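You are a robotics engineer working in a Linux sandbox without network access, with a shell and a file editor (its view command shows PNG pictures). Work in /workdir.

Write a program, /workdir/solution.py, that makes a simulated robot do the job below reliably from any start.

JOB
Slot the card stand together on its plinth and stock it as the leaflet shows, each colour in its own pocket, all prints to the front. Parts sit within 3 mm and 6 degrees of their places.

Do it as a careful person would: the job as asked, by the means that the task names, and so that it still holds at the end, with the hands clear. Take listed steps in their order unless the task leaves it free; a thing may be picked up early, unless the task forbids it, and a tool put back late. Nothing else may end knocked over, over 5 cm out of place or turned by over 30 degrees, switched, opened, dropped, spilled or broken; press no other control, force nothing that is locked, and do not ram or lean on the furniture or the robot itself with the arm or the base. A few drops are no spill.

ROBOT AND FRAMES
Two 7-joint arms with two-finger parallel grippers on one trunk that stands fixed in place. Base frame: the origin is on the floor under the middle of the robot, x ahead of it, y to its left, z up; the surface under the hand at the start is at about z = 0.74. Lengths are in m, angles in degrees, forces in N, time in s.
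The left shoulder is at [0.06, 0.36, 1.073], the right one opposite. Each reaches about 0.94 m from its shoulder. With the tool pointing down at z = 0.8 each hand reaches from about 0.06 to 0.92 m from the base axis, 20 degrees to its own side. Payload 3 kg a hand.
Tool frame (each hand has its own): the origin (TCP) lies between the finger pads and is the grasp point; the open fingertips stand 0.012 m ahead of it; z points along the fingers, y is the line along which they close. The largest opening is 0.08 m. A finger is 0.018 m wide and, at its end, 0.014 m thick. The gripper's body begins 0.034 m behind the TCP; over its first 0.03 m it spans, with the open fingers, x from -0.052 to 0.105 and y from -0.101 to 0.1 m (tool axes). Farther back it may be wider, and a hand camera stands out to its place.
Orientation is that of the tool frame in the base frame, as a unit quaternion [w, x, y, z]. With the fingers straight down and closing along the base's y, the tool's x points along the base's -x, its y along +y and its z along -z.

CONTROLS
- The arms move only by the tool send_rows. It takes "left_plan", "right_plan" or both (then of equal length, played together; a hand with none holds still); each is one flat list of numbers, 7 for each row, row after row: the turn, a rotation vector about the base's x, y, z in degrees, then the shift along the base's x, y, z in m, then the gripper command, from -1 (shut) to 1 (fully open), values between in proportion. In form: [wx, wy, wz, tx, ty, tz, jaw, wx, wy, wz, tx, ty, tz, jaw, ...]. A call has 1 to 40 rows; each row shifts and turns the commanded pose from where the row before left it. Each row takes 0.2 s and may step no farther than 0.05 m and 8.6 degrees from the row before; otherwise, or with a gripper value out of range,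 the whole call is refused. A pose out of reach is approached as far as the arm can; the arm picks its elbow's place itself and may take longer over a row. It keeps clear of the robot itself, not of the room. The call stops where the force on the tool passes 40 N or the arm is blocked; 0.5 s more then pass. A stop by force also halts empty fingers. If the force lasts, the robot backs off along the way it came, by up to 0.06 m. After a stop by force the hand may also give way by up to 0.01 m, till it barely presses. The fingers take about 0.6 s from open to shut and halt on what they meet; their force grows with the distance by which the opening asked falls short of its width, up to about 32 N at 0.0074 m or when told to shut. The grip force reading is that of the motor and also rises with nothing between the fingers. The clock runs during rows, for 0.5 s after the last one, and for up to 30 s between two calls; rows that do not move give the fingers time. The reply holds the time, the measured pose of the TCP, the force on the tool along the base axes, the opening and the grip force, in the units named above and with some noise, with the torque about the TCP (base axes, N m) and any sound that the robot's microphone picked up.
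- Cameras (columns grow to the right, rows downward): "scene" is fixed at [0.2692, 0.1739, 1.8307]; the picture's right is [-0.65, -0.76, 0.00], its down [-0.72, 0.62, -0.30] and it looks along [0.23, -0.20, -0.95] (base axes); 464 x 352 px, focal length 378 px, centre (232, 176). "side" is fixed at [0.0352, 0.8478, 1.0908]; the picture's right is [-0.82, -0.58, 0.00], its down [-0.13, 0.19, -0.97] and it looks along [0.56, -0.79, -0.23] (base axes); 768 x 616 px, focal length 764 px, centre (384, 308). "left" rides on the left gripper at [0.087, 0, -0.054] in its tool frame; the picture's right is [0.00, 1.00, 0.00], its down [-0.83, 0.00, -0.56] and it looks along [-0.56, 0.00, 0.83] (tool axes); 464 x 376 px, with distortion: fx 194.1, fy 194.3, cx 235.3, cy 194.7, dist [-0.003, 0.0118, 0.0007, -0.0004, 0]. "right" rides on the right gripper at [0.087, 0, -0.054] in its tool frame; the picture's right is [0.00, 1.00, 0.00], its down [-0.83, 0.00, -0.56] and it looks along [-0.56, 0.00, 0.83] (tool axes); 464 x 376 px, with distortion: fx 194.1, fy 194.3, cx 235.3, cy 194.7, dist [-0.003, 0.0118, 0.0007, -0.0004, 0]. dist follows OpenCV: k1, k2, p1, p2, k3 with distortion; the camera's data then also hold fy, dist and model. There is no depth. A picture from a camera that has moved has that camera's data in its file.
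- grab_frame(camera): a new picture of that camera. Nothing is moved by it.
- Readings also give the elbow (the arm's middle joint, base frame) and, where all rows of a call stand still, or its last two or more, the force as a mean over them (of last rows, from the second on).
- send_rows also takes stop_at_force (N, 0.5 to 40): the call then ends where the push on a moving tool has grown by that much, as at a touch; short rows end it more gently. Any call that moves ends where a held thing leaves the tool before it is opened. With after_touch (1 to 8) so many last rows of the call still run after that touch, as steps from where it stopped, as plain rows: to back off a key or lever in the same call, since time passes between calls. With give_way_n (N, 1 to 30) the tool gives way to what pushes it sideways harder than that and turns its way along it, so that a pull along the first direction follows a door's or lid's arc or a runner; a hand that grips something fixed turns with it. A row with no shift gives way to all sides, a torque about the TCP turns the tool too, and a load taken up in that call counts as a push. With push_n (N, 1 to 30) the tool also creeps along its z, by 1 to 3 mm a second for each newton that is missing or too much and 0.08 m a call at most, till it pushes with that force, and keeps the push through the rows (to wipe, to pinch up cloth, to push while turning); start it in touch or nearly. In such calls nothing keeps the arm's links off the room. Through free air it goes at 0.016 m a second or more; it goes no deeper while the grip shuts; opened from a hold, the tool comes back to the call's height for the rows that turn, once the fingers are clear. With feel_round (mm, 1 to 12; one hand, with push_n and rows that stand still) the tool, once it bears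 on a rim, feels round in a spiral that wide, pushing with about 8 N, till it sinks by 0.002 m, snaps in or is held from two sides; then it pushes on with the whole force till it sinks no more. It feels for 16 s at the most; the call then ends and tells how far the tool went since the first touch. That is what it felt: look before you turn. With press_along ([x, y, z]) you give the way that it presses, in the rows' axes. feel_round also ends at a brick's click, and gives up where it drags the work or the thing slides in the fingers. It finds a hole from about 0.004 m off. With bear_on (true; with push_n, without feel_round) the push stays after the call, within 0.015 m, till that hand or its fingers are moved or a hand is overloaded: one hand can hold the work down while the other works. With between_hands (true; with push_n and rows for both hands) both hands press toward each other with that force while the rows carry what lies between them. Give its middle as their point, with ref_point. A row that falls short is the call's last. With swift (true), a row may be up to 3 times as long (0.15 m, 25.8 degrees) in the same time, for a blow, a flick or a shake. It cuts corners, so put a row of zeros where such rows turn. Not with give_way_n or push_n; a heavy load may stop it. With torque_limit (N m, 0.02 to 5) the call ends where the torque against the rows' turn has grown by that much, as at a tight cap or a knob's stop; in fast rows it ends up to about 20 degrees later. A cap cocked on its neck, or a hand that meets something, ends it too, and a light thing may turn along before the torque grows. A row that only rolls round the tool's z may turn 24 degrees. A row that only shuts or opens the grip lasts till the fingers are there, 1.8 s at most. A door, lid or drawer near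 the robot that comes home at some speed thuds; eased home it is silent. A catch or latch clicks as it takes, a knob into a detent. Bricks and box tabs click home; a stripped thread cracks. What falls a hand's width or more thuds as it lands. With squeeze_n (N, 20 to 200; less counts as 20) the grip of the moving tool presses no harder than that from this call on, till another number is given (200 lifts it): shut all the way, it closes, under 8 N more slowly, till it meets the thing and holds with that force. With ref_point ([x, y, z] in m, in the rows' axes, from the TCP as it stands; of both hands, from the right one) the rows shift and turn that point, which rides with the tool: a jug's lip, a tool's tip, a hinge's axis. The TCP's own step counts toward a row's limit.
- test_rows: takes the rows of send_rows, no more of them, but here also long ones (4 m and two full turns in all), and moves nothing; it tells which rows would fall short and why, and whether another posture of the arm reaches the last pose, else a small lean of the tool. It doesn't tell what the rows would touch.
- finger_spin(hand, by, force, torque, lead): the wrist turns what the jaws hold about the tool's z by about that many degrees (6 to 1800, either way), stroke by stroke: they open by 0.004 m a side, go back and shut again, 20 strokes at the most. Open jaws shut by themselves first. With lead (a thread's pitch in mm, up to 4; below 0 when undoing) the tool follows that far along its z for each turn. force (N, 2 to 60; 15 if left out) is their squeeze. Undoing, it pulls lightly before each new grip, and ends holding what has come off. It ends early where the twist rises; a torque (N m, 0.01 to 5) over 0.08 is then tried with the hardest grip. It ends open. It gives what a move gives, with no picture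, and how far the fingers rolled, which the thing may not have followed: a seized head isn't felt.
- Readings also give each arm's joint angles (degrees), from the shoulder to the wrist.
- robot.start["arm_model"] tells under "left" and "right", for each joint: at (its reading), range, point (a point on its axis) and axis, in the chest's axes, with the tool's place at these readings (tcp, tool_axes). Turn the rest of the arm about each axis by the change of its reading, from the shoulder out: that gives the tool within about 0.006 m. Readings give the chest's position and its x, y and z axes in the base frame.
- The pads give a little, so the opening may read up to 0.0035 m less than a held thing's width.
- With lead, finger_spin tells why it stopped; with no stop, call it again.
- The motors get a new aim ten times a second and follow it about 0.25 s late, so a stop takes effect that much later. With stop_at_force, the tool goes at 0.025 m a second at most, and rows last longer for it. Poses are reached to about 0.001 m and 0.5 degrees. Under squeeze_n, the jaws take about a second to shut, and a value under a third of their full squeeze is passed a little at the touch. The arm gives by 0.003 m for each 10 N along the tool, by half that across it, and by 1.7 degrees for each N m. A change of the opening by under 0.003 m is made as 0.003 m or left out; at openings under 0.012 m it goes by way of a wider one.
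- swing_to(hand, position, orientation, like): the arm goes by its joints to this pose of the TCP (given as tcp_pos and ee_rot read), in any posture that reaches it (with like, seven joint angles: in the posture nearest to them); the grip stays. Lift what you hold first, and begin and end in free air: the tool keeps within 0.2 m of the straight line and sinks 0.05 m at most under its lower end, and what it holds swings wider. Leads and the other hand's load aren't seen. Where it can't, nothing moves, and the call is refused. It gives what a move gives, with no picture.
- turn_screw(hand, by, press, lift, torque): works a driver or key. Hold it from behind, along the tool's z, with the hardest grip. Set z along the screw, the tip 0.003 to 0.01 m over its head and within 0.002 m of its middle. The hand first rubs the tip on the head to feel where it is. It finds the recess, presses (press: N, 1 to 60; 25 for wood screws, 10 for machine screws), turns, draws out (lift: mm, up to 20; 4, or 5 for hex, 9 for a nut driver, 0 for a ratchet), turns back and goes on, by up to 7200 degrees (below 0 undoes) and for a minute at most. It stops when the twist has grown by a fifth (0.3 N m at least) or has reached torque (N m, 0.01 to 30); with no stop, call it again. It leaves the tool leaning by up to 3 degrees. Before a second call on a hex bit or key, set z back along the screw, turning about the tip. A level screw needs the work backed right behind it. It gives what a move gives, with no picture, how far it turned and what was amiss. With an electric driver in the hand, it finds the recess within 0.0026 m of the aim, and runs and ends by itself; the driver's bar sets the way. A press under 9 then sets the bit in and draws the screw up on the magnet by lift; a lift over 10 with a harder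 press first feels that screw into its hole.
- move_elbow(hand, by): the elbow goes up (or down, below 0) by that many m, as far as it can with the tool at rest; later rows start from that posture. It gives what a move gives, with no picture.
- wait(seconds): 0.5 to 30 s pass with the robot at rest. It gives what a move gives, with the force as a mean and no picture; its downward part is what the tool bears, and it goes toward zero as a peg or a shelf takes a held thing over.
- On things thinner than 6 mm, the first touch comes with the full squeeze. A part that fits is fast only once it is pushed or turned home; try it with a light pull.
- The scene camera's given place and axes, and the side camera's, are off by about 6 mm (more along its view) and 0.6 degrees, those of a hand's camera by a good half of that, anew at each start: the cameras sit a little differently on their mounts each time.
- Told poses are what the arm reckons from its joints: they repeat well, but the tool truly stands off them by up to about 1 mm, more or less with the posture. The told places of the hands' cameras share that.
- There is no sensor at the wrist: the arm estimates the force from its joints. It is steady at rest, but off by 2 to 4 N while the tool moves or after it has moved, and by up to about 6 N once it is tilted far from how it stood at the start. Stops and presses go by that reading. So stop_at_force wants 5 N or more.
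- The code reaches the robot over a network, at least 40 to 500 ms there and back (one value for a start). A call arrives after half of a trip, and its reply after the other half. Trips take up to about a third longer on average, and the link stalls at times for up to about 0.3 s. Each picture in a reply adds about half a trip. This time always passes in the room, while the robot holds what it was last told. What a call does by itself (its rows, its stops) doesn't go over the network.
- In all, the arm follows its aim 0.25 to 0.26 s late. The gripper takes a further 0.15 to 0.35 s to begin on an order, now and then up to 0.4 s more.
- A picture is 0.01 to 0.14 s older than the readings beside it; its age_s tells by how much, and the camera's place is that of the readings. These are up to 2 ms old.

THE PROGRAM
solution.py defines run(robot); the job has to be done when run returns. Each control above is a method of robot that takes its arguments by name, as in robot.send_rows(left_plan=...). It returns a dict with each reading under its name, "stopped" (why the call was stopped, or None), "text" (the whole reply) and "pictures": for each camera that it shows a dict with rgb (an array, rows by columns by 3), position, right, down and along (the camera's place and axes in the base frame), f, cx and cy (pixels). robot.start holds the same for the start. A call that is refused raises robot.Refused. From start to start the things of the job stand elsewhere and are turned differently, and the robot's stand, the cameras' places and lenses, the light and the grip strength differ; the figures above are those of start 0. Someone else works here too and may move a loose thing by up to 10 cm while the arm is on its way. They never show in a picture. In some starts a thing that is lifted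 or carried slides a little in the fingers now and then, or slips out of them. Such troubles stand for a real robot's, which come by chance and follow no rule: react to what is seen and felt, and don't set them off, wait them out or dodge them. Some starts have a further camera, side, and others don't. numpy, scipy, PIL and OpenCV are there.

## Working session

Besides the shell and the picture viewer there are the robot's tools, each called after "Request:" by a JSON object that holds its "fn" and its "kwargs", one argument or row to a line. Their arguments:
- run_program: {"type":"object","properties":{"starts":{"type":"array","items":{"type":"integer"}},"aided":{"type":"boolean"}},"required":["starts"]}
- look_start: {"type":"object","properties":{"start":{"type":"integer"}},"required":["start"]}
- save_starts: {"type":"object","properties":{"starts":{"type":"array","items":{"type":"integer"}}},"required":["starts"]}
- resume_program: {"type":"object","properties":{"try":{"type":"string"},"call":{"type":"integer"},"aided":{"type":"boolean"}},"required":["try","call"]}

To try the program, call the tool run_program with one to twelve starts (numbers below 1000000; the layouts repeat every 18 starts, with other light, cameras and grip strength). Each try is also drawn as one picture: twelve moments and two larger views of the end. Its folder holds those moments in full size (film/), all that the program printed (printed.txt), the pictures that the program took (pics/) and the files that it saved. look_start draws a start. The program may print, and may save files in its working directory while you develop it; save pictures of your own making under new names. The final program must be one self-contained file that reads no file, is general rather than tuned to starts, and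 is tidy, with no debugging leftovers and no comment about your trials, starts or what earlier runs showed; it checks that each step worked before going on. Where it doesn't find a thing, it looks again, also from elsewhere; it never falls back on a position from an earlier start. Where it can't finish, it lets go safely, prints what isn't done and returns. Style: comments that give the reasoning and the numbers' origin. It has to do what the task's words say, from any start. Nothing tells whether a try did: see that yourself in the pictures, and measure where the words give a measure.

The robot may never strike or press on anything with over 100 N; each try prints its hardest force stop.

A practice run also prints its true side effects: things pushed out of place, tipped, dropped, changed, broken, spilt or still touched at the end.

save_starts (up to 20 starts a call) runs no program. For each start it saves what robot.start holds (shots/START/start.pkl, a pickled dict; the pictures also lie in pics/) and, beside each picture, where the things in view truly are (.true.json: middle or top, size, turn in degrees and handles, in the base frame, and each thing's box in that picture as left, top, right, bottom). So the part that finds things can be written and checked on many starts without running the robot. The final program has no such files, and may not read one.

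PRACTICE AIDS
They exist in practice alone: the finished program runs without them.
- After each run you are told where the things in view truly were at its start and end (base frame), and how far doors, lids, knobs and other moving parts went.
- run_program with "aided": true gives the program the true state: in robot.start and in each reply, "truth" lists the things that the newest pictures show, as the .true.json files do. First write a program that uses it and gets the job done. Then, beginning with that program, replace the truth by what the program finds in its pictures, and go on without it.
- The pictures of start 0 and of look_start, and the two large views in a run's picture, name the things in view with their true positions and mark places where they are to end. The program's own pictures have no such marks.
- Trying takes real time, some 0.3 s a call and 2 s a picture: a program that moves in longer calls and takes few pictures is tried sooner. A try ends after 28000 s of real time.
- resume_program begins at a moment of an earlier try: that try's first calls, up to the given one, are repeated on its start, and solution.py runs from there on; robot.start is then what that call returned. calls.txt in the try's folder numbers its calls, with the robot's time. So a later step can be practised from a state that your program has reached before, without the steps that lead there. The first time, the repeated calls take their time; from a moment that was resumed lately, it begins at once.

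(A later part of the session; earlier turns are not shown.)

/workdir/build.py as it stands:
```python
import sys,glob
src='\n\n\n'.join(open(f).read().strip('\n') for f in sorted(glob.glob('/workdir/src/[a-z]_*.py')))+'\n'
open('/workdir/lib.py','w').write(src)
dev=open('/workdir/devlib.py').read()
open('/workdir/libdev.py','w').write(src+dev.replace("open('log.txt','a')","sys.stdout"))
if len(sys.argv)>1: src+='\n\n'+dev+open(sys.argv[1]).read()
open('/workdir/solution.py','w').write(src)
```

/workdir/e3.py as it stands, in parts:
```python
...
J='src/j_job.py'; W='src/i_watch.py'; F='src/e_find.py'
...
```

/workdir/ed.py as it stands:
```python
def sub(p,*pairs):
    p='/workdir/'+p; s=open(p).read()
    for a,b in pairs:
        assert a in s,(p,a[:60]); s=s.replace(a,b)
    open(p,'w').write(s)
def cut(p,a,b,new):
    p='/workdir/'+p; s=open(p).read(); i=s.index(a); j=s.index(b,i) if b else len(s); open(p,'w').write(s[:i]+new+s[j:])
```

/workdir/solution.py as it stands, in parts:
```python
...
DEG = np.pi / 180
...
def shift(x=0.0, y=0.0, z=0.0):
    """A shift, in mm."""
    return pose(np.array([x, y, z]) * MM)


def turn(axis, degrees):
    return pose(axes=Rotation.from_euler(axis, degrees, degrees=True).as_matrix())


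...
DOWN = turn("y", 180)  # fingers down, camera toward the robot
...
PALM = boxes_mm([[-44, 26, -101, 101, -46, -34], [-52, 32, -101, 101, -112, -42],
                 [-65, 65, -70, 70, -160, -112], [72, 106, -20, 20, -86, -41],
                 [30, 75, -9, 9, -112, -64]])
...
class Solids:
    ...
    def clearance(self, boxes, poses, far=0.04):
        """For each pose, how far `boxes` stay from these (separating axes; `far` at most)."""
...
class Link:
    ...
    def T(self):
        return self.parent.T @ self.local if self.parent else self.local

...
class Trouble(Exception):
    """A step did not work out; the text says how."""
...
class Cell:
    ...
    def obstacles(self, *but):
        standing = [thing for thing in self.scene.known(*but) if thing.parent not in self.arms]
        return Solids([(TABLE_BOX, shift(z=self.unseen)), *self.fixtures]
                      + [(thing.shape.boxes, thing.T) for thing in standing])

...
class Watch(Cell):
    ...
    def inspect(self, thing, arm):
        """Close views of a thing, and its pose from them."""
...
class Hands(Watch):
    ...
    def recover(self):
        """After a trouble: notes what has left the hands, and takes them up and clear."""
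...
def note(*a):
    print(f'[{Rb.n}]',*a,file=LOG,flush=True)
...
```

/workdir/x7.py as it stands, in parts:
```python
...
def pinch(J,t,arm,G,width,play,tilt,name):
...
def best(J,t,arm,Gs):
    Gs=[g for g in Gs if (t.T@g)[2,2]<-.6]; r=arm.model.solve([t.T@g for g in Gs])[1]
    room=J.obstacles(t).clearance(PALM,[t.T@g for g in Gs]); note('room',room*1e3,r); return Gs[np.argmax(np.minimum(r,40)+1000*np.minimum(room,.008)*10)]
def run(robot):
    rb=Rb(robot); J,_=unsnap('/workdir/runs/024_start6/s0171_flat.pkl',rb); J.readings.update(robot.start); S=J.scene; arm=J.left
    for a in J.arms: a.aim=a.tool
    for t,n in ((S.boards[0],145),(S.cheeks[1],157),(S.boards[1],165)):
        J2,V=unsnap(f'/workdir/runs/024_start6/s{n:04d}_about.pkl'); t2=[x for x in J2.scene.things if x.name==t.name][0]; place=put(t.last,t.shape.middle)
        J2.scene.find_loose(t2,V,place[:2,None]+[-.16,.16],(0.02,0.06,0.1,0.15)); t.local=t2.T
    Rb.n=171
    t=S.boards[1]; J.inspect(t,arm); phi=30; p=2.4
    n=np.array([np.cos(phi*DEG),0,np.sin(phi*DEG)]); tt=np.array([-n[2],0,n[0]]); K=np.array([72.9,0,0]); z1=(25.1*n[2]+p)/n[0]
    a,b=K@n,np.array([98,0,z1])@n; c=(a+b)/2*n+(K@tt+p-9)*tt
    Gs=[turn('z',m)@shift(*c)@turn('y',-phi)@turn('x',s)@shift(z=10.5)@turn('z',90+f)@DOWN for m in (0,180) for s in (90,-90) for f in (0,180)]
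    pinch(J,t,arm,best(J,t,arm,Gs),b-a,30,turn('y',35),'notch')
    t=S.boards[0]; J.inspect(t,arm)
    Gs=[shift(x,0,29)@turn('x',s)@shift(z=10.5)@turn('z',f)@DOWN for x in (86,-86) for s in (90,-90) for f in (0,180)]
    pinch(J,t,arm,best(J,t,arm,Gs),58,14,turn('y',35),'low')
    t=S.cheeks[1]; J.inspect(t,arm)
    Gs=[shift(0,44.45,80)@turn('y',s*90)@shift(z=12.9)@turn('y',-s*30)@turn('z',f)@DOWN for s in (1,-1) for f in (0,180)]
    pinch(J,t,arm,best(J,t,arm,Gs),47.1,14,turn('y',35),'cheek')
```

```bash
cd /workdir && cut -c1-170 runs/025_start6/log.txt | tail -32; python -c "
import cv2;a=cv2.imread('runs/025_start6/p_notch.jpg');cv2.imwrite('v/a.png',cv2.resize(a,None,fx=.7,fy=.7,interpolation=cv2.INTER_AREA))"
```

```text
[145]    FIND board 1 True (array([602.29,  19.58, 757.84]), array([-0., -1., -0.]))
[157]     fit 3 cheek 2:0.78/319 | cheek 2[ 0.62  0.54  1.53  0.22  0.61 -0.46]
[157]    FIND cheek 2 True (array([321.84,  30.16, 742.49]), array([-1.  ,  0.01, -0.05]))
[165]     fit 3 board 2:0.89/255 | board 2[  1.64 -13.69   0.58  -9.72  -0.88   0.41]
[165]    FIND board 2 True (array([455.39, 282.74, 767.23]), array([ 0., -1.,  0.]))
[171]   inspect board 2 left
[172]    swing l 0  t 301.7 [444.  311.3 897.5] F [-1.1, 1.0, -0.3] gap 79.9 
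[174]    swing l 0  t 305.2 [472.6 153.4 832. ] F [0.3, -2.5, 3.1] gap 79.9 
[175]     fit 2 board 2:0.98/265 | board 2[ 0.84  0.41  0.24 -0.38  0.03 -0.15]
[175] room [-24.99 -24.99 -25.33 -25.2 ] [21.67 21.66 35.29 34.5 ]
[176]    send_ l 1  t 306.7 [472.4 153.8 856.8] F [0.8, -2.8, 2.4] gap 79.9 
[177]    swing l 0  t 311.1 [520.5 208.9 842. ] F [-0.8, -0.4, -1.4] gap 79.9 
[178]    send_ l 1  t 311.9 [520.7 209.3 816.7] F [0.5, -1.0, -0.5] gap 79.9 
[179]    send_ l 1  t 313.1 [519.6 209.5 816.3] F [0.8, -0.5, -0.9] gap 60.1 
[180]    send_ l 15 {'stop_at_force': 6} t 315.3 [521.1 209.6 801.1] F [0.2, -1.4, 2.2] gap 60.1 stopped in row 8 (left hand): the force on the tool changed by as much as
[180] hit True [  0.7   -0.45 -24.39   0.05   0.     0.19]
[181]    send_ l 1  t 316.2 [520.3 209.1 801.2] F [1.2, -1.8, 1.3] gap 60.1 
[183]    send_ l 1 {'squeeze_n': 200} t 318.2 [520.3 209.2 801.2] F [1.1, -1.9, 0.8] gap 0.0 
[183] GAP notch 0.0 want 30.368624159374313
[184]    send_ l 4  t 319.6 [520.1 209.2 841.1] F [1.2, 0.3, -0.2] gap 0.0 
[185]    send_ l 4  t 321.1 [520.3 208.9 921.7] F [-0.8, 0.6, -0.3] gap 0.0 
[185] GAP 0.0
[186]     fit 1 board 2:0.46/130 | board 2[-2.58  1.27 -1.17  5.62 -2.13  2.36]
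[186] INHAND [-2.58  1.27 -1.17  5.62 -2.13  2.36] 0.0
[187]    send_ l 5  t 324.3 [520.1 209.7 921.6] F [1.0, 0.5, 0.9] gap 0.0 
[188]     fit 1 board 2:0.46/113 | board 2[-4.44  4.22  3.52  7.03  1.97  2.2 ]
[188] INHAND [-4.44  4.22  3.52  7.03  1.97  2.2 ] 0.0
[189]    wait r 0 {'seconds': 20} t 345.3 [ 289.7 -687.9 1099.8] F [0.5, 0.3, -0.2] gap 79.9 
[190]     fit 1 board 2:0.51/113 | board 2[ 2.22  2.51  0.85 -1.15  0.73 -1.42]
[190] INHAND [ 2.22  2.51  0.85 -1.15  0.73 -1.42] 0.0
[191]    send_ l 5  t 347.7 [520.4 209.3 876.9] F [-0.9, -0.3, 1.2] gap 0.0 
[192]    send_ l 5  t 349.5 [520.8 208.9 801. ] F [-0.1, 0.7, 1.4] gap 0.0 stopped in row 5 (left hand): the force on the tool passed its limit at 40 N (the readings are 
```

View /workdir/v/a.png

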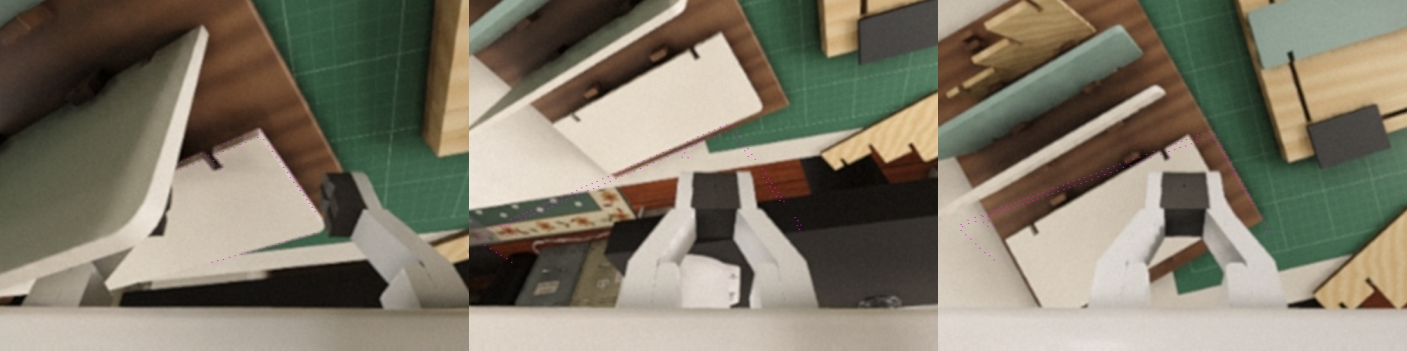

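```bash
cd /workdir && python - <<'E'
from ed import *
cut('x7.py',"    t=S.boards[1]; J.inspect(t,arm); phi",None,'''    def tryit(t,Gs,w,play,name):
        try: J.inspect(t,arm); pinch(J,t,arm,best(J,t,arm,Gs),w,play,turn('y',35),name)
        except Trouble as e: note('FAIL',name,e); J.recover()
    phi=30; p=2.4
    n=np.array([np.cos(phi*DEG),0,np.sin(phi*DEG)]); tt=np.array([-n[2],0,n[0]]); K=np.array([72.9,0,0]); z1=(25.1*n[2]+p)/n[0]
    a,b=K@n,np.array([98,0,z1])@n; c=(a+b)/2*n+(K@tt+p-9)*tt
    d=20
    tryit(S.boards[1],[turn('z',m)@shift(98-d/2+6.36,0,88-d/2+6.36)@turn('y',45)@turn('x',s)@shift(z=10.5)@turn('z',90+f)@DOWN for m in (0,180) for s in (90,-90) for f in (0,180)],d*1.414,14,'corner')
    tryit(S.boards[0],[turn('z',m)@shift(*c)@turn('y',-phi)@turn('x',s)@shift(z=10.5)@turn('z',90+f)@DOWN for m in (0,180) for s in (90,-90) for f in (0,180)],b-a,30,'notch')
    tryit(S.boards[0],[shift(x,0,29)@turn('x',s)@shift(z=10.5)@turn('z',f)@DOWN for x in (86,-86) for s in (90,-90) for f in (0,180)],58,14,'low')
    tryit(S.cheeks[1],[shift(0,44.45,80)@turn('y',s*90)@shift(z=12.9)@turn('y',-s*30)@turn('z',f)@DOWN for s in (1,-1) for f in (0,180)],47.1,14,'cheek')
''')
sub('x7.py',("    Gs=[g for g in Gs if (t.T@g)[2,2]<-.6];","    Gs=[g for g in Gs if (t.T@g)[2,2]<-.6 and J.obstacles(t).clearance(PALM,t.T@g)[0]>.002]\n    if not Gs: raise Trouble('no room')\n   "))
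E
python build.py x7.py; python -c "import ast;ast.parse(open('solution.py').read())"
```

```text
(no output)
```

Request:
{"fn": "resume_program", "kwargs": {
  "try": "024_start6",
  "call": 171
}}

```text
start 6: the program ran to its end; ended at 535 s after 105 calls; force stops 0; side effects: none; picture: runs/026_start6/film.png
truly, at the start (base frame, m): card stand plinth middle [0.571, 0.018, 0.748], turned -87.0 degrees; price sign middle [0.414, 0.271, 0.77], turned -74.0 degrees; low cross board middle [0.457, 0.283, 0.777], turned -74.0 degrees; cross board middle [0.5, 0.296, 0.792], turned -74.0 degrees; cross board middle [0.544, 0.308, 0.792], turned -74.0 degrees; tall cross board middle [0.587, 0.321, 0.797], turned -74.0 degrees; stepped cheek middle [0.63, 0.333, 0.802], turned -74.0 degrees; stepped cheek middle [0.673, 0.346, 0.802], turned -74.0 degrees; pocket shelf middle [0.395, -0.26, 0.778], turned -90.0 degrees; pocket shelf middle [0.454, -0.26, 0.778], turned -90.0 degrees; pocket shelf middle [0.513, -0.26, 0.778], turned -90.0 degrees; note card pack middle [0.746, -0.39, 0.79], turned 136.0 degrees; note card pack middle [0.766, -0.283, 0.79], turned 149.0 degrees; note card pack middle [0.572, -0.316, 0.798], turned -90.0 degrees; note card pack middle [0.724, -0.161, 0.796], turned -163.0 degrees; note card pack middle [0.628, -0.204, 0.798], turned -90.0 degrees
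truly, at the end (base frame, m): card stand plinth middle [0.571, 0.018, 0.748], turned -87.0 degrees; price sign middle [0.488, 0.053, 0.758], turned -86.0 degrees; low cross board middle [0.591, 0.017, 0.758], turned -98.0 degrees; cross board middle [0.458, 0.297, 0.766], turned -71.0 degrees; cross board middle [0.543, 0.308, 0.792], turned -74.0 degrees; tall cross board middle [0.586, 0.321, 0.797], turned -74.0 degrees; stepped cheek middle [0.63, 0.333, 0.802], turned -74.0 degrees; stepped cheek middle [0.321, 0.032, 0.742], turned -61.0 degrees; pocket shelf middle [0.395, -0.26, 0.778], turned -90.0 degrees; pocket shelf middle [0.454, -0.26, 0.778], turned -90.0 degrees; pocket shelf middle [0.513, -0.26, 0.778], turned -90.0 degrees; note card pack middle [0.746, -0.39, 0.79], turned 136.0 degrees; note card pack middle [0.766, -0.283, 0.79], turned 149.0 degrees; note card pack middle [0.572, -0.316, 0.798], turned -90.0 degrees; note card pack middle [0.724, -0.161, 0.796], turned -163.0 degrees; note card pack middle [0.628, -0.204, 0.798], turned -90.0 degrees
```

```bash
cd /workdir && ls runs | tail -5 && cat runs/026_start6/log.txt | grep -E "GAP|INHAND|hit|FAIL" | head -50; ls runs/026_start6; cat x7.py
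```

```text
023_start48
023_start49
024_start6
025_start6
026_start6
[178] hit False [0.08 0.41 2.56 0.06 0.13 0.07]
[180] GAP corner 0.0 want 28.279999999999998
[182] GAP 0.0
[183] INHAND [-1.28  0.07  0.59  0.83 -0.43 -3.12] 0.0
[185] INHAND [-2.03  5.97 -1.16  3.15 -1.08  1.99] 0.0
[187] INHAND [-0.08  0.76 -0.31  0.64  0.11  0.23] 0.0
[200] hit True [-0.3   0.43  1.44  0.2   0.18  0.26]
[203] GAP notch 25.6 want 30.368624159374313
[205] GAP 25.6
[206] INHAND [-0.72  3.76 -3.44  4.17  5.02  2.45] 25.6
[208] INHAND [-0.16  3.98 -0.83 -0.36  0.2   2.18] 25.6
[210] INHAND [ 1.17 -0.34 -0.91  0.58  2.31 -1.91] 25.6
[239] hit True [ 0.09  0.48 -0.3   0.17  0.16 -0.1 ]
[242] GAP low 56.9 want 58
[244] GAP 56.9
[245] INHAND [ 0.22 -1.2  -0.51 -1.38  0.14  0.62] 56.9
[247] INHAND [-0.65  0.66 -0.21  0.29 -0.03 -0.07] 56.9
[249] INHAND [-0.01  0.18  0.06  0.01 -0.02 -0.14] 56.9
[262] hit False [ 0.96  0.26  2.29 -0.28  0.14 -0.14]
[264] GAP cheek 46.1 want 47.1
[266] GAP 46.1
[267] INHAND [ 1.08 -0.46 -0.59 -0.04  0.24 -0.14] 46.1
[269] INHAND [-0.16 -0.44 -0.62  0.03  0.33  0.11] 46.1
[271] INHAND [ 0.26  0.05 -0.    0.01 -0.08 -0.03] 46.1
calls.txt
film
film.png
log.txt
p_cheek.jpg
p_corner.jpg
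p_low.jpg
p_notch.jpg
pics
printed.txt
s0175_i_board2.pkl
s0197_i_board1.pkl
s0229_about.pkl
s0236_i_board1.pkl
s0259_i_cheek2.pkl
solution.py
import glob
def pinch(J,t,arm,G,width,play,tilt,name):
    S=J.scene; T=t.T@G
    J.travel(arm,back(T,40),T); arm.jaws(min(width+play,80))
    hit=arm.line(back(T,-3),step=3,stop_at_force=6); note('hit',hit,mm(inv(T)@arm.tool))
    if hit: arm.line(back(arm.aim,0.5))
    v0=J.shoot(arm); i0=ov(v0,[t],2,S.known())
    arm.width=width; arm.jaws(0,squeeze_n=200); note('GAP',name,arm.gap,'want',width)
    t.attach(arm); arm.line(raised(arm.aim,40),step=10); arm.line(raised(arm.aim,80),step=20); note('GAP',arm.gap)
    ims=[i0]
    for k in range(3):
        v=J.shoot(arm); b=t.local; fit([v],[t],{t:spread(3,4)},S.known(),(8,6,4,3,2)); note('INHAND',mm(inv(b)@t.local),arm.gap)
        if k!=1: ims.append(ov(v,[t],2,S.known()))
        if k==0: arm.line(arm.aim@tilt,step=20)
        if k==1: J.robot.wait(seconds=20)
    cv2.imwrite(f'p_{name}.jpg',np.hstack([i[250:,130:800] for i in ims])[...,::-1])
    arm.line(raised(T,100),step=30); arm.line(raised(T,10),step=20); arm.line(raised(T,1),step=3,stop_at_force=6); arm.jaws(min(width+play,80)); t.attach(None); arm.line(back(arm.aim,60))
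def best(J,t,arm,Gs):
    Gs=[g for g in Gs if (t.T@g)[2,2]<-.6 and J.obstacles(t).clearance(PALM,t.T@g)[0]>.002]
    if not Gs: raise Trouble('no room')
    r=arm.model.solve([t.T@g for g in Gs])[1]
    room=J.obstacles(t).clearance(PALM,[t.T@g for g in Gs]); note('room',room*1e3,r); return Gs[np.argmax(np.minimum(r,40)+1000*np.minimum(room,.008)*10)]
def run(robot):
    rb=Rb(robot); J,_=unsnap('/workdir/runs/024_start6/s0171_flat.pkl',rb); J.readings.update(robot.start); S=J.scene; arm=J.left
    for a in J.arms: a.aim=a.tool
    for t,n in ((S.boards[0],145),(S.cheeks[1],157),(S.boards[1],165)):
        J2,V=unsnap(f'/workdir/runs/024_start6/s{n:04d}_about.pkl'); t2=[x for x in J2.scene.things if x.name==t.name][0]; place=put(t.last,t.shape.middle)
        J2.scene.find_loose(t2,V,place[:2,None]+[-.16,.16],(0.02,0.06,0.1,0.15)); t.local=t2.T
    Rb.n=171
    def tryit(t,Gs,w,play,name):
        try: J.inspect(t,arm); pinch(J,t,arm,best(J,t,arm,Gs),w,play,turn('y',35),name)
        except Trouble as e: note('FAIL',name,e); J.recover()
    phi=30; p=2.4
    n=np.array([np.cos(phi*DEG),0,np.sin(phi*DEG)]); tt=np.array([-n[2],0,n[0]]); K=np.array([72.9,0,0]); z1=(25.1*n[2]+p)/n[0]
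    a,b=K@n,np.array([98,0,z1])@n; c=(a+b)/2*n+(K@tt+p-9)*tt
    d=20
    tryit(S.boards[1],[turn('z',m)@shift(98-d/2+6.36,0,88-d/2+6.36)@turn('y',45)@turn('x',s)@shift(z=10.5)@turn('z',90+f)@DOWN for m in (0,180) for s in (90,-90) for f in (0,180)],d*1.414,14,'corner')
    tryit(S.boards[0],[turn('z',m)@shift(*c)@turn('y',-phi)@turn('x',s)@shift(z=10.5)@turn('z',90+f)@DOWN for m in (0,180) for s in (90,-90) for f in (0,180)],b-a,30,'notch')
    tryit(S.boards[0],[shift(x,0,29)@turn('x',s)@shift(z=10.5)@turn('z',f)@DOWN for x in (86,-86) for s in (90,-90) for f in (0,180)],58,14,'low')
    tryit(S.cheeks[1],[shift(0,44.45,80)@turn('y',s*90)@shift(z=12.9)@turn('y',-s*30)@turn('z',f)@DOWN for s in (1,-1) for f in (0,180)],47.1,14,'cheek')
```

```bash
cd /workdir; wc src/*.py
```

```text
    82    271   1990 src/a_head.py
   124    837   6162 src/b_parts.py
   138   1119   7910 src/c_body.py
   233   1613  12782 src/d_sight.py
   375   2764  22505 src/e_find.py
   102    509   4510 src/f_arm.py
   241   1452  12760 src/g_cell.py
    48    541   3091 src/h_plan.py
   219   1378  11382 src/i_watch.py
   570   3480  29688 src/j_job.py
  2132  13964 112780 total
```

```bash
cd /workdir && cat src/a_head.py src/b_parts.py src/c_body.py src/h_plan.py
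```

```text
"""Slots the card stand together on its plinth and stocks it as its leaflet shows."""
import collections
import contextlib
import copy
import functools
import itertools

import cv2
import numpy as np
from scipy.spatial.transform import Rotation

MM = 0.001
DEG = np.pi / 180
TABLE = 0.74  # height of the table top, from the task
HANDS = ("left", "right")


# ---------------------------------------------------------------- poses (4 x 4 matrices)

def pose(place=(0, 0, 0), axes=None):
    out = np.eye(4)
    out[:3, 3] = place
    if axes is not None:
        out[:3, :3] = axes
    return out


def shift(x=0.0, y=0.0, z=0.0):
    """A shift, in mm."""
    return pose(np.array([x, y, z]) * MM)


def turn(axis, degrees):
    return pose(axes=Rotation.from_euler(axis, degrees, degrees=True).as_matrix())


def inv(T):
    return np.linalg.inv(T)


def put(T, points):
    return np.asarray(points) @ T[:3, :3].T + T[:3, 3]


def from_twist(v):
    """The pose of a shift (m) and a rotation vector (rad); also for a stack of them."""
    v = np.asarray(v, float)
    out = np.zeros(v.shape[:-1] + (4, 4))
    out[..., :3, :3] = Rotation.from_rotvec(v[..., 3:].reshape(-1, 3)).as_matrix().reshape(v.shape[:-1] + (3, 3))
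    out[..., :3, 3] = v[..., :3]
    out[..., 3, 3] = 1
    return out


def to_twist(T):
    return np.r_[T[:3, 3], Rotation.from_matrix(T[:3, :3]).as_rotvec()]


def apart(A, B):
    """Distance (mm) and angle (degrees) between two poses."""
    v = to_twist(inv(A) @ B)
    return np.linalg.norm(v[:3]) / MM, np.linalg.norm(v[3:]) / DEG


def between(A, B, share):
    return A @ from_twist(to_twist(inv(A) @ B) * share)


def heading(T):
    """Direction of the x axis, seen from above, in degrees."""
    return np.arctan2(T[1, 0], T[0, 0]) / DEG


def raised(T, mm):
    return shift(z=mm) @ T


def boxes_mm(rows):
    """Boxes as (n, axis, low/high) in m, from rows [x0, x1, y0, y1, z0, z1] in mm."""
    return np.array(rows, float).reshape(-1, 3, 2) * MM


# ---------------------------------------------------------------- the parts
# Sizes are in mm, measured in close-ups of the hand cameras. In a part's own frame x points
# to the right, y to the rear and z up, as it is to stand in the finished stand.

class Shape:
    """A solid of boxes less cut-outs. `edges` holds, for each sharp edge, its two ends and
    the outward normals of the two faces that meet there."""

    def __init__(self, solid, cut=()):
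        solid, cut = boxes_mm(solid), boxes_mm(cut)
        lines = [np.unique(np.round(np.r_[solid[:, a].ravel(), cut[:, a].ravel()], 8))
                 for a in range(3)]
        middles = np.stack(np.meshgrid(*[(g[1:] + g[:-1]) / 2 for g in lines], indexing="ij"), -1)

        def inside(boxes):
            m = middles[..., None, :]
            return ((m > boxes[:, :, 0]) & (m < boxes[:, :, 1])).all(-1).any(-1)

        full = inside(solid) & ~inside(cut)
        self.hull = solid
        self.boxes = self._merge(full, lines)
        self.edges = self._sharp_edges(full, lines)
        self.low, self.high = solid[:, :, 0].min(0), solid[:, :, 1].max(0)
        self.middle = (self.low + self.high) / 2
        self.corners = self.edges[:, :2].reshape(-1, 3)

    def skin(self, pitch):
        """Points about `pitch` mm apart all over the surface, and their normals times their areas."""
        points, normals = [], []
        for box in self.boxes:
            size = box[:, 1] - box[:, 0]
            counts = np.ceil(size / (pitch * MM)).astype(int)
            for a, side in np.ndindex(3, 2):
                ticks = [box[i, 0] + (np.arange(n) + 0.5) * size[i] / n for i, n in enumerate(counts)]
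                ticks[a] = box[a, side]
                face = np.stack(np.meshgrid(*ticks), -1).reshape(-1, 3)
                points.append(face)
                normals.append(np.tile(np.eye(3)[a] * (2 * side - 1) * size.prod() / size[a] / len(face),
                                       (len(face), 1)))
        points, normals = np.concatenate(points), np.concatenate(normals)
        bare = Solids([(self.boxes, np.eye(4))]).to_points(points + np.sign(normals) * 0.2 * MM).min(1) > 0
        return points[bare], normals[bare]

    @staticmethod
    def _merge(full, lines):
        boxes, left = [], full.copy()
        for first in np.argwhere(full):
            if left[tuple(first)]:
                end = first + 1
                for a in range(3):
                    while end[a] < full.shape[a]:
                        end[a] += 1
                        if not full[tuple(map(slice, first, end))].all():
                            end[a] -= 1
                            break
                left[tuple(map(slice, first, end))] = False
                boxes.append([[lines[a][first[a]], lines[a][end[a]]] for a in range(3)])
        return np.array(boxes)

    @staticmethod
    def _sharp_edges(full, lines):
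        # A grid line is an outer edge where just one of the four cells round it is solid.
        padded, edges = np.pad(full, 1), []
        for a in range(3):
            b, c = (a + 1) % 3, (a + 2) % 3
            cells = padded.transpose(a, b, c)
            for j, k in np.ndindex(len(lines[b]), len(lines[c])):
                last = None
                for i in range(len(lines[a]) - 1):
                    four = cells[i + 1, j:j + 2, k:k + 2]
                    normals = tuple(1 - 2 * np.argwhere(four)[0]) if four.sum() == 1 else None
                    if normals and normals == last:
                        edges[-1][1, a] = lines[a][i + 1]
                    elif normals:
                        edge = np.zeros((4, 3))
                        edge[:2, a] = lines[a][i:i + 2]
                        edge[:2, b], edge[:2, c] = lines[b][j], lines[c][k]
                        edge[2, b], edge[3, c] = normals
                        edges.append(edge)
                    last = normals
        return np.array(edges)


CHEEK_X, CHEEK_Y = 70, 11  # middle of a long slot in the plinth
SIGN_Y = -74               # middle of the short slot
SLOT, SLOT_DEPTH = 2.9, 11  # half the width of every slot and notch; the parts are 5 mm thick
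NOTCH_Y = (-54, -18, 18, 54)              # a cheek's notches, front to rear
NOTCH_FLOOR = (23.3, 23.3, 53.3, 83.3)
STEP_TOP = (37.3, 37.3, 67.3, 97.3, 109.3)  # front post, three steps, rear post
BOARD_HEIGHT = (58, 88, 88, 99.1)
BOARD_NOTCH = 10


def board_shape(height):
    shape = Shape([[-98, 98, -2.5, 2.5, 0, height]],
                  [[x - SLOT, x + SLOT, -2.5, 2.5, 0, BOARD_NOTCH] for x in (-CHEEK_X, CHEEK_X)])
    # The top corners are rounded over 6 mm, so no edge runs into them.
    ends = shape.edges[:, :2]
    corner = (abs(ends[..., 0]) > 97 * MM) & (ends[..., 2] > (height - 1) * MM)
    along = np.sign(ends[:, ::-1] - ends)
    ends += along * corner[..., None] * 6 * MM
    shape.edges = shape.edges[~(corner.all(1) & (along[:, 0, 1] != 0))]
    return shape


PLINTH = Shape([[-100, 100, -89, 89, -16, 0]],
               [[x - SLOT, x + SLOT, CHEEK_Y - 68.4, CHEEK_Y + 68.4, -SLOT_DEPTH, 0]
                for x in (-CHEEK_X, CHEEK_X)]
               + [[-35.4, 35.4, SIGN_Y - SLOT, SIGN_Y + SLOT, -SLOT_DEPTH, 0]])
CHEEK = Shape([[-2.5, 2.5, a, b, 0, top]
               for a, b, top in zip((-68,) + NOTCH_Y, NOTCH_Y + (68,), STEP_TOP)],
              [[-2.5, 2.5, y - SLOT, y + SLOT, floor, 110] for y, floor in zip(NOTCH_Y, NOTCH_FLOOR)])
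BOARDS = [board_shape(height) for height in BOARD_HEIGHT]
SIGN = Shape([[-35, 35, -2.5, 2.5, 0, 44]])
SHELF = Shape([[-90.5, 90.5, -14.7, 14.7, 0, 5], [-2.5, 2.5, -14.7, 14.7, 0, 60],
               [-90.5, -85.5, -14.7, 14.7, 0, 30], [85.5, 90.5, -14.7, 14.7, 0, 30]])
PACK = Shape([[-38, 38, -12, 12, -50, 50]])  # the print is on the face y = -12
RACK = Shape([[-118, 118, -158, 158, 0, 8]])  # holds the flat parts upright between low posts
TRAY = Shape([[-120, 120, -162.5, 162.5, 0, 8]])
# The leaflet's face is y = 0 and leans back by 30 degrees; the box takes in its prop as well.
LEAFLET = Shape([[-211, 211, 0, 90, 0, 300]])
MAP_CELLS = [(x, z) for z in (35, 49, 63) for x in (85, 118)]  # front left ... rear right


# ---------------------------------------------------------------- the robot's body

DOWN = turn("y", 180)  # fingers down, camera toward the robot
# The hand camera in the tool frame, from the task.
CAMERA = pose([0.087, 0, -0.054], np.c_[[0, 1, 0], [-0.8278, 0, -0.5611], [-0.5611, 0, 0.8278]])
# The gripper in the tool frame: spans from the task, split into the palm with its chamfer,
# the flange, the camera and the camera's rod.
PALM = boxes_mm([[-44, 26, -101, 101, -46, -34], [-52, 32, -101, 101, -112, -42],
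                 [-65, 65, -70, 70, -160, -112], [72, 106, -20, 20, -86, -41],
                 [30, 75, -9, 9, -112, -64]])


def finger_boxes(gap):
    """Both fingers at an opening in mm: 18 x 14 mm at the tip, 26 mm thick at the root."""
    g = gap / 2
    one = [[-9, 9, g, g + 14, -8, 12], [-10, 10, g, g + 21, -18, -8], [-11, 11, g + 1, g + 27, -40, -18]]
    return boxes_mm(one + [[a, b, -d, -c, e, f] for a, b, c, d, e, f in one])


class Solids:
    """Oriented boxes in the base frame: middles, axes (columns) and half sizes."""

    def __init__(self, bodies):
        self.middle = np.concatenate([put(T, B.mean(2)) for B, T in bodies])
        self.axes = np.concatenate([np.tile(T[:3, :3], (len(B), 1, 1)) for B, T in bodies])
        self.half = np.concatenate([(B[:, :, 1] - B[:, :, 0]) / 2 for B, _ in bodies])

    @property
    def corners(self):
        signs = np.array(list(np.ndindex(2, 2, 2))) * 2 - 1
        return self.middle[:, None] + np.einsum("mij,mkj->mki", self.axes, signs * self.half[:, None])

    def to_points(self, points):
        """Distance from points (..., 3) to each box."""
        local = np.einsum("...mi,mij->...mj", points[..., None, :] - self.middle, self.axes)
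        return np.linalg.norm(np.maximum(abs(local) - self.half, 0), axis=-1)

    def clearance(self, boxes, poses, far=0.04):
        """For each pose, how far `boxes` stay from these (separating axes; `far` at most)."""
        poses = np.asarray(poses).reshape(-1, 4, 4)
        middles = np.einsum("nij,bj->nbi", poses[:, :3, :3], boxes.mean(2)) + poses[:, None, :3, 3]
        half = (boxes[:, :, 1] - boxes[:, :, 0]) / 2
        n, b, m = np.nonzero(self.to_points(middles) - np.linalg.norm(half, axis=1)[:, None] < far)
        own, other = poses[n, :3, :3].transpose(0, 2, 1), self.axes[m].transpose(0, 2, 1)
        crossed = np.cross(own[:, :, None], other[:, None]).reshape(-1, 9, 3)
        length = np.linalg.norm(crossed, axis=2, keepdims=True)
        lines = np.concatenate([own, other, np.where(length > 1e-4, crossed / (length + 1e-12), own[:, :1])], 1)
        gap = (abs(lines @ (middles[n, b] - self.middle[m])[..., None])
               - abs(lines @ poses[n, :3, :3]) @ half[b, :, None]
               - abs(lines @ self.axes[m]) @ self.half[m, :, None])
        out = np.full(len(poses), far)
        np.minimum.at(out, n, gap.max((1, 2)))
        return out

    def hide(self, points, eye):
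        """Which of the points a box hides from the eye."""
        start = np.einsum("nmi,mij->nmj", points[:, None] - self.middle, self.axes)
        ray = np.einsum("mi,mij->mj", eye - self.middle, self.axes) - start
        ray[abs(ray) < 1e-9] = 1e-9
        a, b = (-self.half - start) / ray, (self.half - start) / ray
        enter, leave = np.minimum(a, b).max(2), np.maximum(a, b).min(2)
        return ((enter < leave) & (leave > 0) & (enter < 1)).any(1)


class Kinematics:
    """One arm after robot.start["arm_model"], for stacks of postures (joint angles in rad)."""

    # Balls that cover the links, as (from joint, to joint, share of the way, bulge, radius).
    # The forearm meets the wrist from the side, and so bulges along the sixth joint's axis.
    BALLS = ([(1, 2, s, 0, 0.075) for s in (0, 0.5, 0.75, 1)] + [(3, 3, 0, 0, 0.085)]
             + [(3, 5, s, 0, 0.08) for s in (0.25, 0.45, 0.65, 0.85, 1)]
             + [(3, 5, 0.75, 0.065, 0.06), (3, 5, 1, 0.085, 0.062)])

    def __init__(self, model, chest):
        self.at = np.array(model["at"]) * DEG
        self.low, self.high = np.array(model["range"]).T * DEG
        self.points = put(chest, model["point"])
        axes = np.array(model["axis"]) @ chest[:3, :3].T
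        self.axes = axes / np.linalg.norm(axes, axis=1, keepdims=True)
        self.home = chest @ pose(model["tcp"], Rotation.from_matrix(np.array(model["tool_axes"]).T).as_matrix())
        self.cross = np.cross(np.eye(3)[None], self.axes[:, None])
        self.side = np.sign(self.points[0, 1])  # 1 for the left arm, -1 for the right

    def chain(self, q):
        """Tool poses, and each joint's point and axis."""
        q = np.atleast_2d(q) - self.at
        R, p = np.tile(np.eye(3), (len(q), 1, 1)), np.zeros((len(q), 3))
        points, axes = [], []
        for j, K in enumerate(self.cross):
            points.append(R @ self.points[j] + p)
            axes.append(R @ self.axes[j])
            angle = q[:, j, None, None]
            R = R @ (np.eye(3) + np.sin(angle) * K + (1 - np.cos(angle)) * (K @ K))
            p = points[-1] - R @ self.points[j]
        tool = np.tile(np.eye(4), (len(q), 1, 1))
        tool[:, :3, :3], tool[:, :3, 3] = R @ self.home[:3, :3], R @ self.home[:3, 3] + p
        return tool, np.stack(points, 1), np.stack(axes, 1)

    def balls(self, q):
        """Middles (n, balls, 3) and radii of the links, from the upper arm to the flange."""
        tool, points, axes = self.chain(q)
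        middles = [points[:, a] + (points[:, b] - points[:, a]) * share - self.side * bulge * axes[:, 5]
                   for a, b, share, bulge, _ in self.BALLS]
        middles += [tool[:, :3, 3] - tool[:, :3, 2] * back for back in (0.17, 0.225)]
        return np.stack(middles, 1), np.array([ball[-1] for ball in self.BALLS] + [0.06, 0.065])

    def solve(self, poses, seed=None):
        """Postures for tool poses, and the room (degrees) each leaves to its joint limits,
        which is below 0 where the pose is out of reach. Without a seed the elbow is up."""
        poses = np.asarray(poses).reshape(-1, 4, 4)
        if seed is None:
            q = np.tile(np.array([0, 15, 0, 120, 0, 45, 0]) * DEG, (len(poses), 1))
            wrist = poses[:, :3, 3] - 0.15 * poses[:, :3, 2] - self.points[0]
            q[:, 0] = -self.side * np.arctan2(wrist[:, 1], wrist[:, 0])
            twist = self.chain(q)[0][:, :3, :3].transpose(0, 2, 1) @ poses[:, :3, :3]
            roll = -self.side * np.arctan2(twist[:, 1, 0] - twist[:, 0, 1], twist[:, 0, 0] + twist[:, 1, 1])
            centre = (self.low[6] + self.high[6]) / 2
            q[:, 6] = (roll - centre + np.pi) % (2 * np.pi) + centre - np.pi
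        else:
            q = np.broadcast_to(seed, (len(poses), 7)).copy()
        for step in range(24):
            tool, points, axes = self.chain(q)
            error = np.c_[poses[:, :3, 3] - tool[:, :3, 3], 0.3 * Rotation.from_matrix(
                poses[:, :3, :3] @ tool[:, :3, :3].transpose(0, 2, 1)).as_rotvec()]
            J = np.concatenate([np.cross(axes, tool[:, None, :3, 3] - points), 0.3 * axes], 2)
            back = J @ np.linalg.inv(J.transpose(0, 2, 1) @ J + 2e-4 * np.eye(6))
            # The spare freedom keeps the elbow up and the joints 25 degrees off their limits.
            wish = np.maximum(self.low + 25 * DEG - q, 0) + np.minimum(self.high - 25 * DEG - q, 0)
            wish[:, 2] -= 0.25 * q[:, 2]
            wish *= step < 18 and seed is None
            move = (back @ (error - np.einsum("nj,njk->nk", wish, J))[..., None])[..., 0] + wish
            move *= np.minimum(1, 0.4 / (abs(move).max(1, keepdims=True) + 1e-9))
            q = np.clip(q + move, self.low, self.high)
        room = np.minimum(q - self.low, self.high - q)
        room[:, 3] = np.minimum(room[:, 3], q[:, 3] - 30 * DEG)  # at 27 degrees the arm is stretched
        return q, np.where(np.linalg.norm(error, axis=1) < MM, room.min(1) / DEG, -1)


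# ---------------------------------------------------------------- choosing grasps

Grasp = collections.namedtuple("Grasp", "T width cost")  # the tool in the part's frame; mm
Move = collections.namedtuple("Move", "cost arm grasp goal opening release")
STEEP = np.cos(63 * DEG)  # tilted farther from straight down, the wrist comes near the table


@functools.lru_cache(maxsize=None)
def grasps_for(shape):
    """Ways to hold a part. The fingers close along its x or y axis, and lean about that axis.
    The pads reach 12 mm past the TCP, so a TCP level with an edge still has 12 mm of hold."""
    top = shape.high[2] / MM
    if shape is CHEEK:  # by the third step, the nearest to its middle that the palm allows
        ways = [("x", 5, (0, 36, STEP_TOP[3] - depth), lean, abs(lean) / 20 - depth / 20)
                for depth in (12, 7) for lean in (0, 15, -15, 30, -30)]
    elif shape is SIGN:  # by its ends, as a hand round its faces would foul the boards
        ways = [("x", 70, (0, 0, top - depth), lean, abs(lean) / 60 - depth / 20)
                for depth in (10, 6, 2) for lean in (0, 15, -15, 25, -25, 35, -35, 45, -45)]
    elif shape is SHELF:  # by its divider
        ways = [("x", 5, (0, 0, top - depth), lean, abs(lean) / 60 - depth / 20)
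                for depth in (12, 7, 2) for lean in (0, 12, -12, 22, -22, 32, -32)]
    elif shape is PACK:  # by its faces, or else across its 76 mm, which the jaws just clear
        ways = [("y", 24, (x, 0, z), lean, abs(x) / 60 + max(abs(z) - 38, 0) / 25)
                for x in (0, 14, -14, 28, -28) for z in (49.5, 44, 37, 25, 0, -25, -37)
                for lean in range(-165, 181, 15)]
        ways += [("x", 76, (0, y, z), lean, 1 + abs(y) / 12 + abs(z) / 80)
                 for y in (0, 5, -5, 9, -9, 13, -13, 16, -16) for z in (40, 25, 0, -25, -40)
                 for lean in range(-165, 181, 15)]
    else:
        ways = [("y", 5, (x, 0, top - depth), lean, abs(x) / 25 + abs(lean) / 20 - depth / 20)
                for depth in (11, 7, 4, 1, -1) for x in (0, 30, -30, 60, -60) for lean in (0, 15, -15)]
    grasps = [Grasp(shift(*point) @ turn(axis, lean) @ turn("z", flip + 90 * (axis == "x")) @ DOWN, width, cost)
              for axis, width, point, lean, cost in ways for flip in (0, 180)]
    room = Solids([(shape.boxes, np.eye(4))]).clearance(PALM, [grasp.T for grasp in grasps])
    return [grasp for grasp, mm in zip(grasps, room / MM) if mm > 4]


def seats():
    """Where the flat parts and the shelves belong, in the plinth's frame and in the leaflet's
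    order, and then the six pockets."""
    level = [z - SLOT_DEPTH for z in STEP_TOP[1:4]]
    rows = [CHEEK_Y + (a + b) / 2 for a, b in zip(NOTCH_Y, NOTCH_Y[1:])]
    return ([shift(x, CHEEK_Y, -SLOT_DEPTH) for x in (CHEEK_X, -CHEEK_X)]
            + [shift(0, CHEEK_Y + y, floor - BOARD_NOTCH - SLOT_DEPTH) for y, floor in zip(NOTCH_Y, NOTCH_FLOOR)]
            + [shift(0, y, z) for y, z in zip(rows, level)] + [shift(0, SIGN_Y, -SLOT_DEPTH)]
            + [shift(x, y, z + 55) for y, z in zip(rows, level) for x in (-44, 44)])
```

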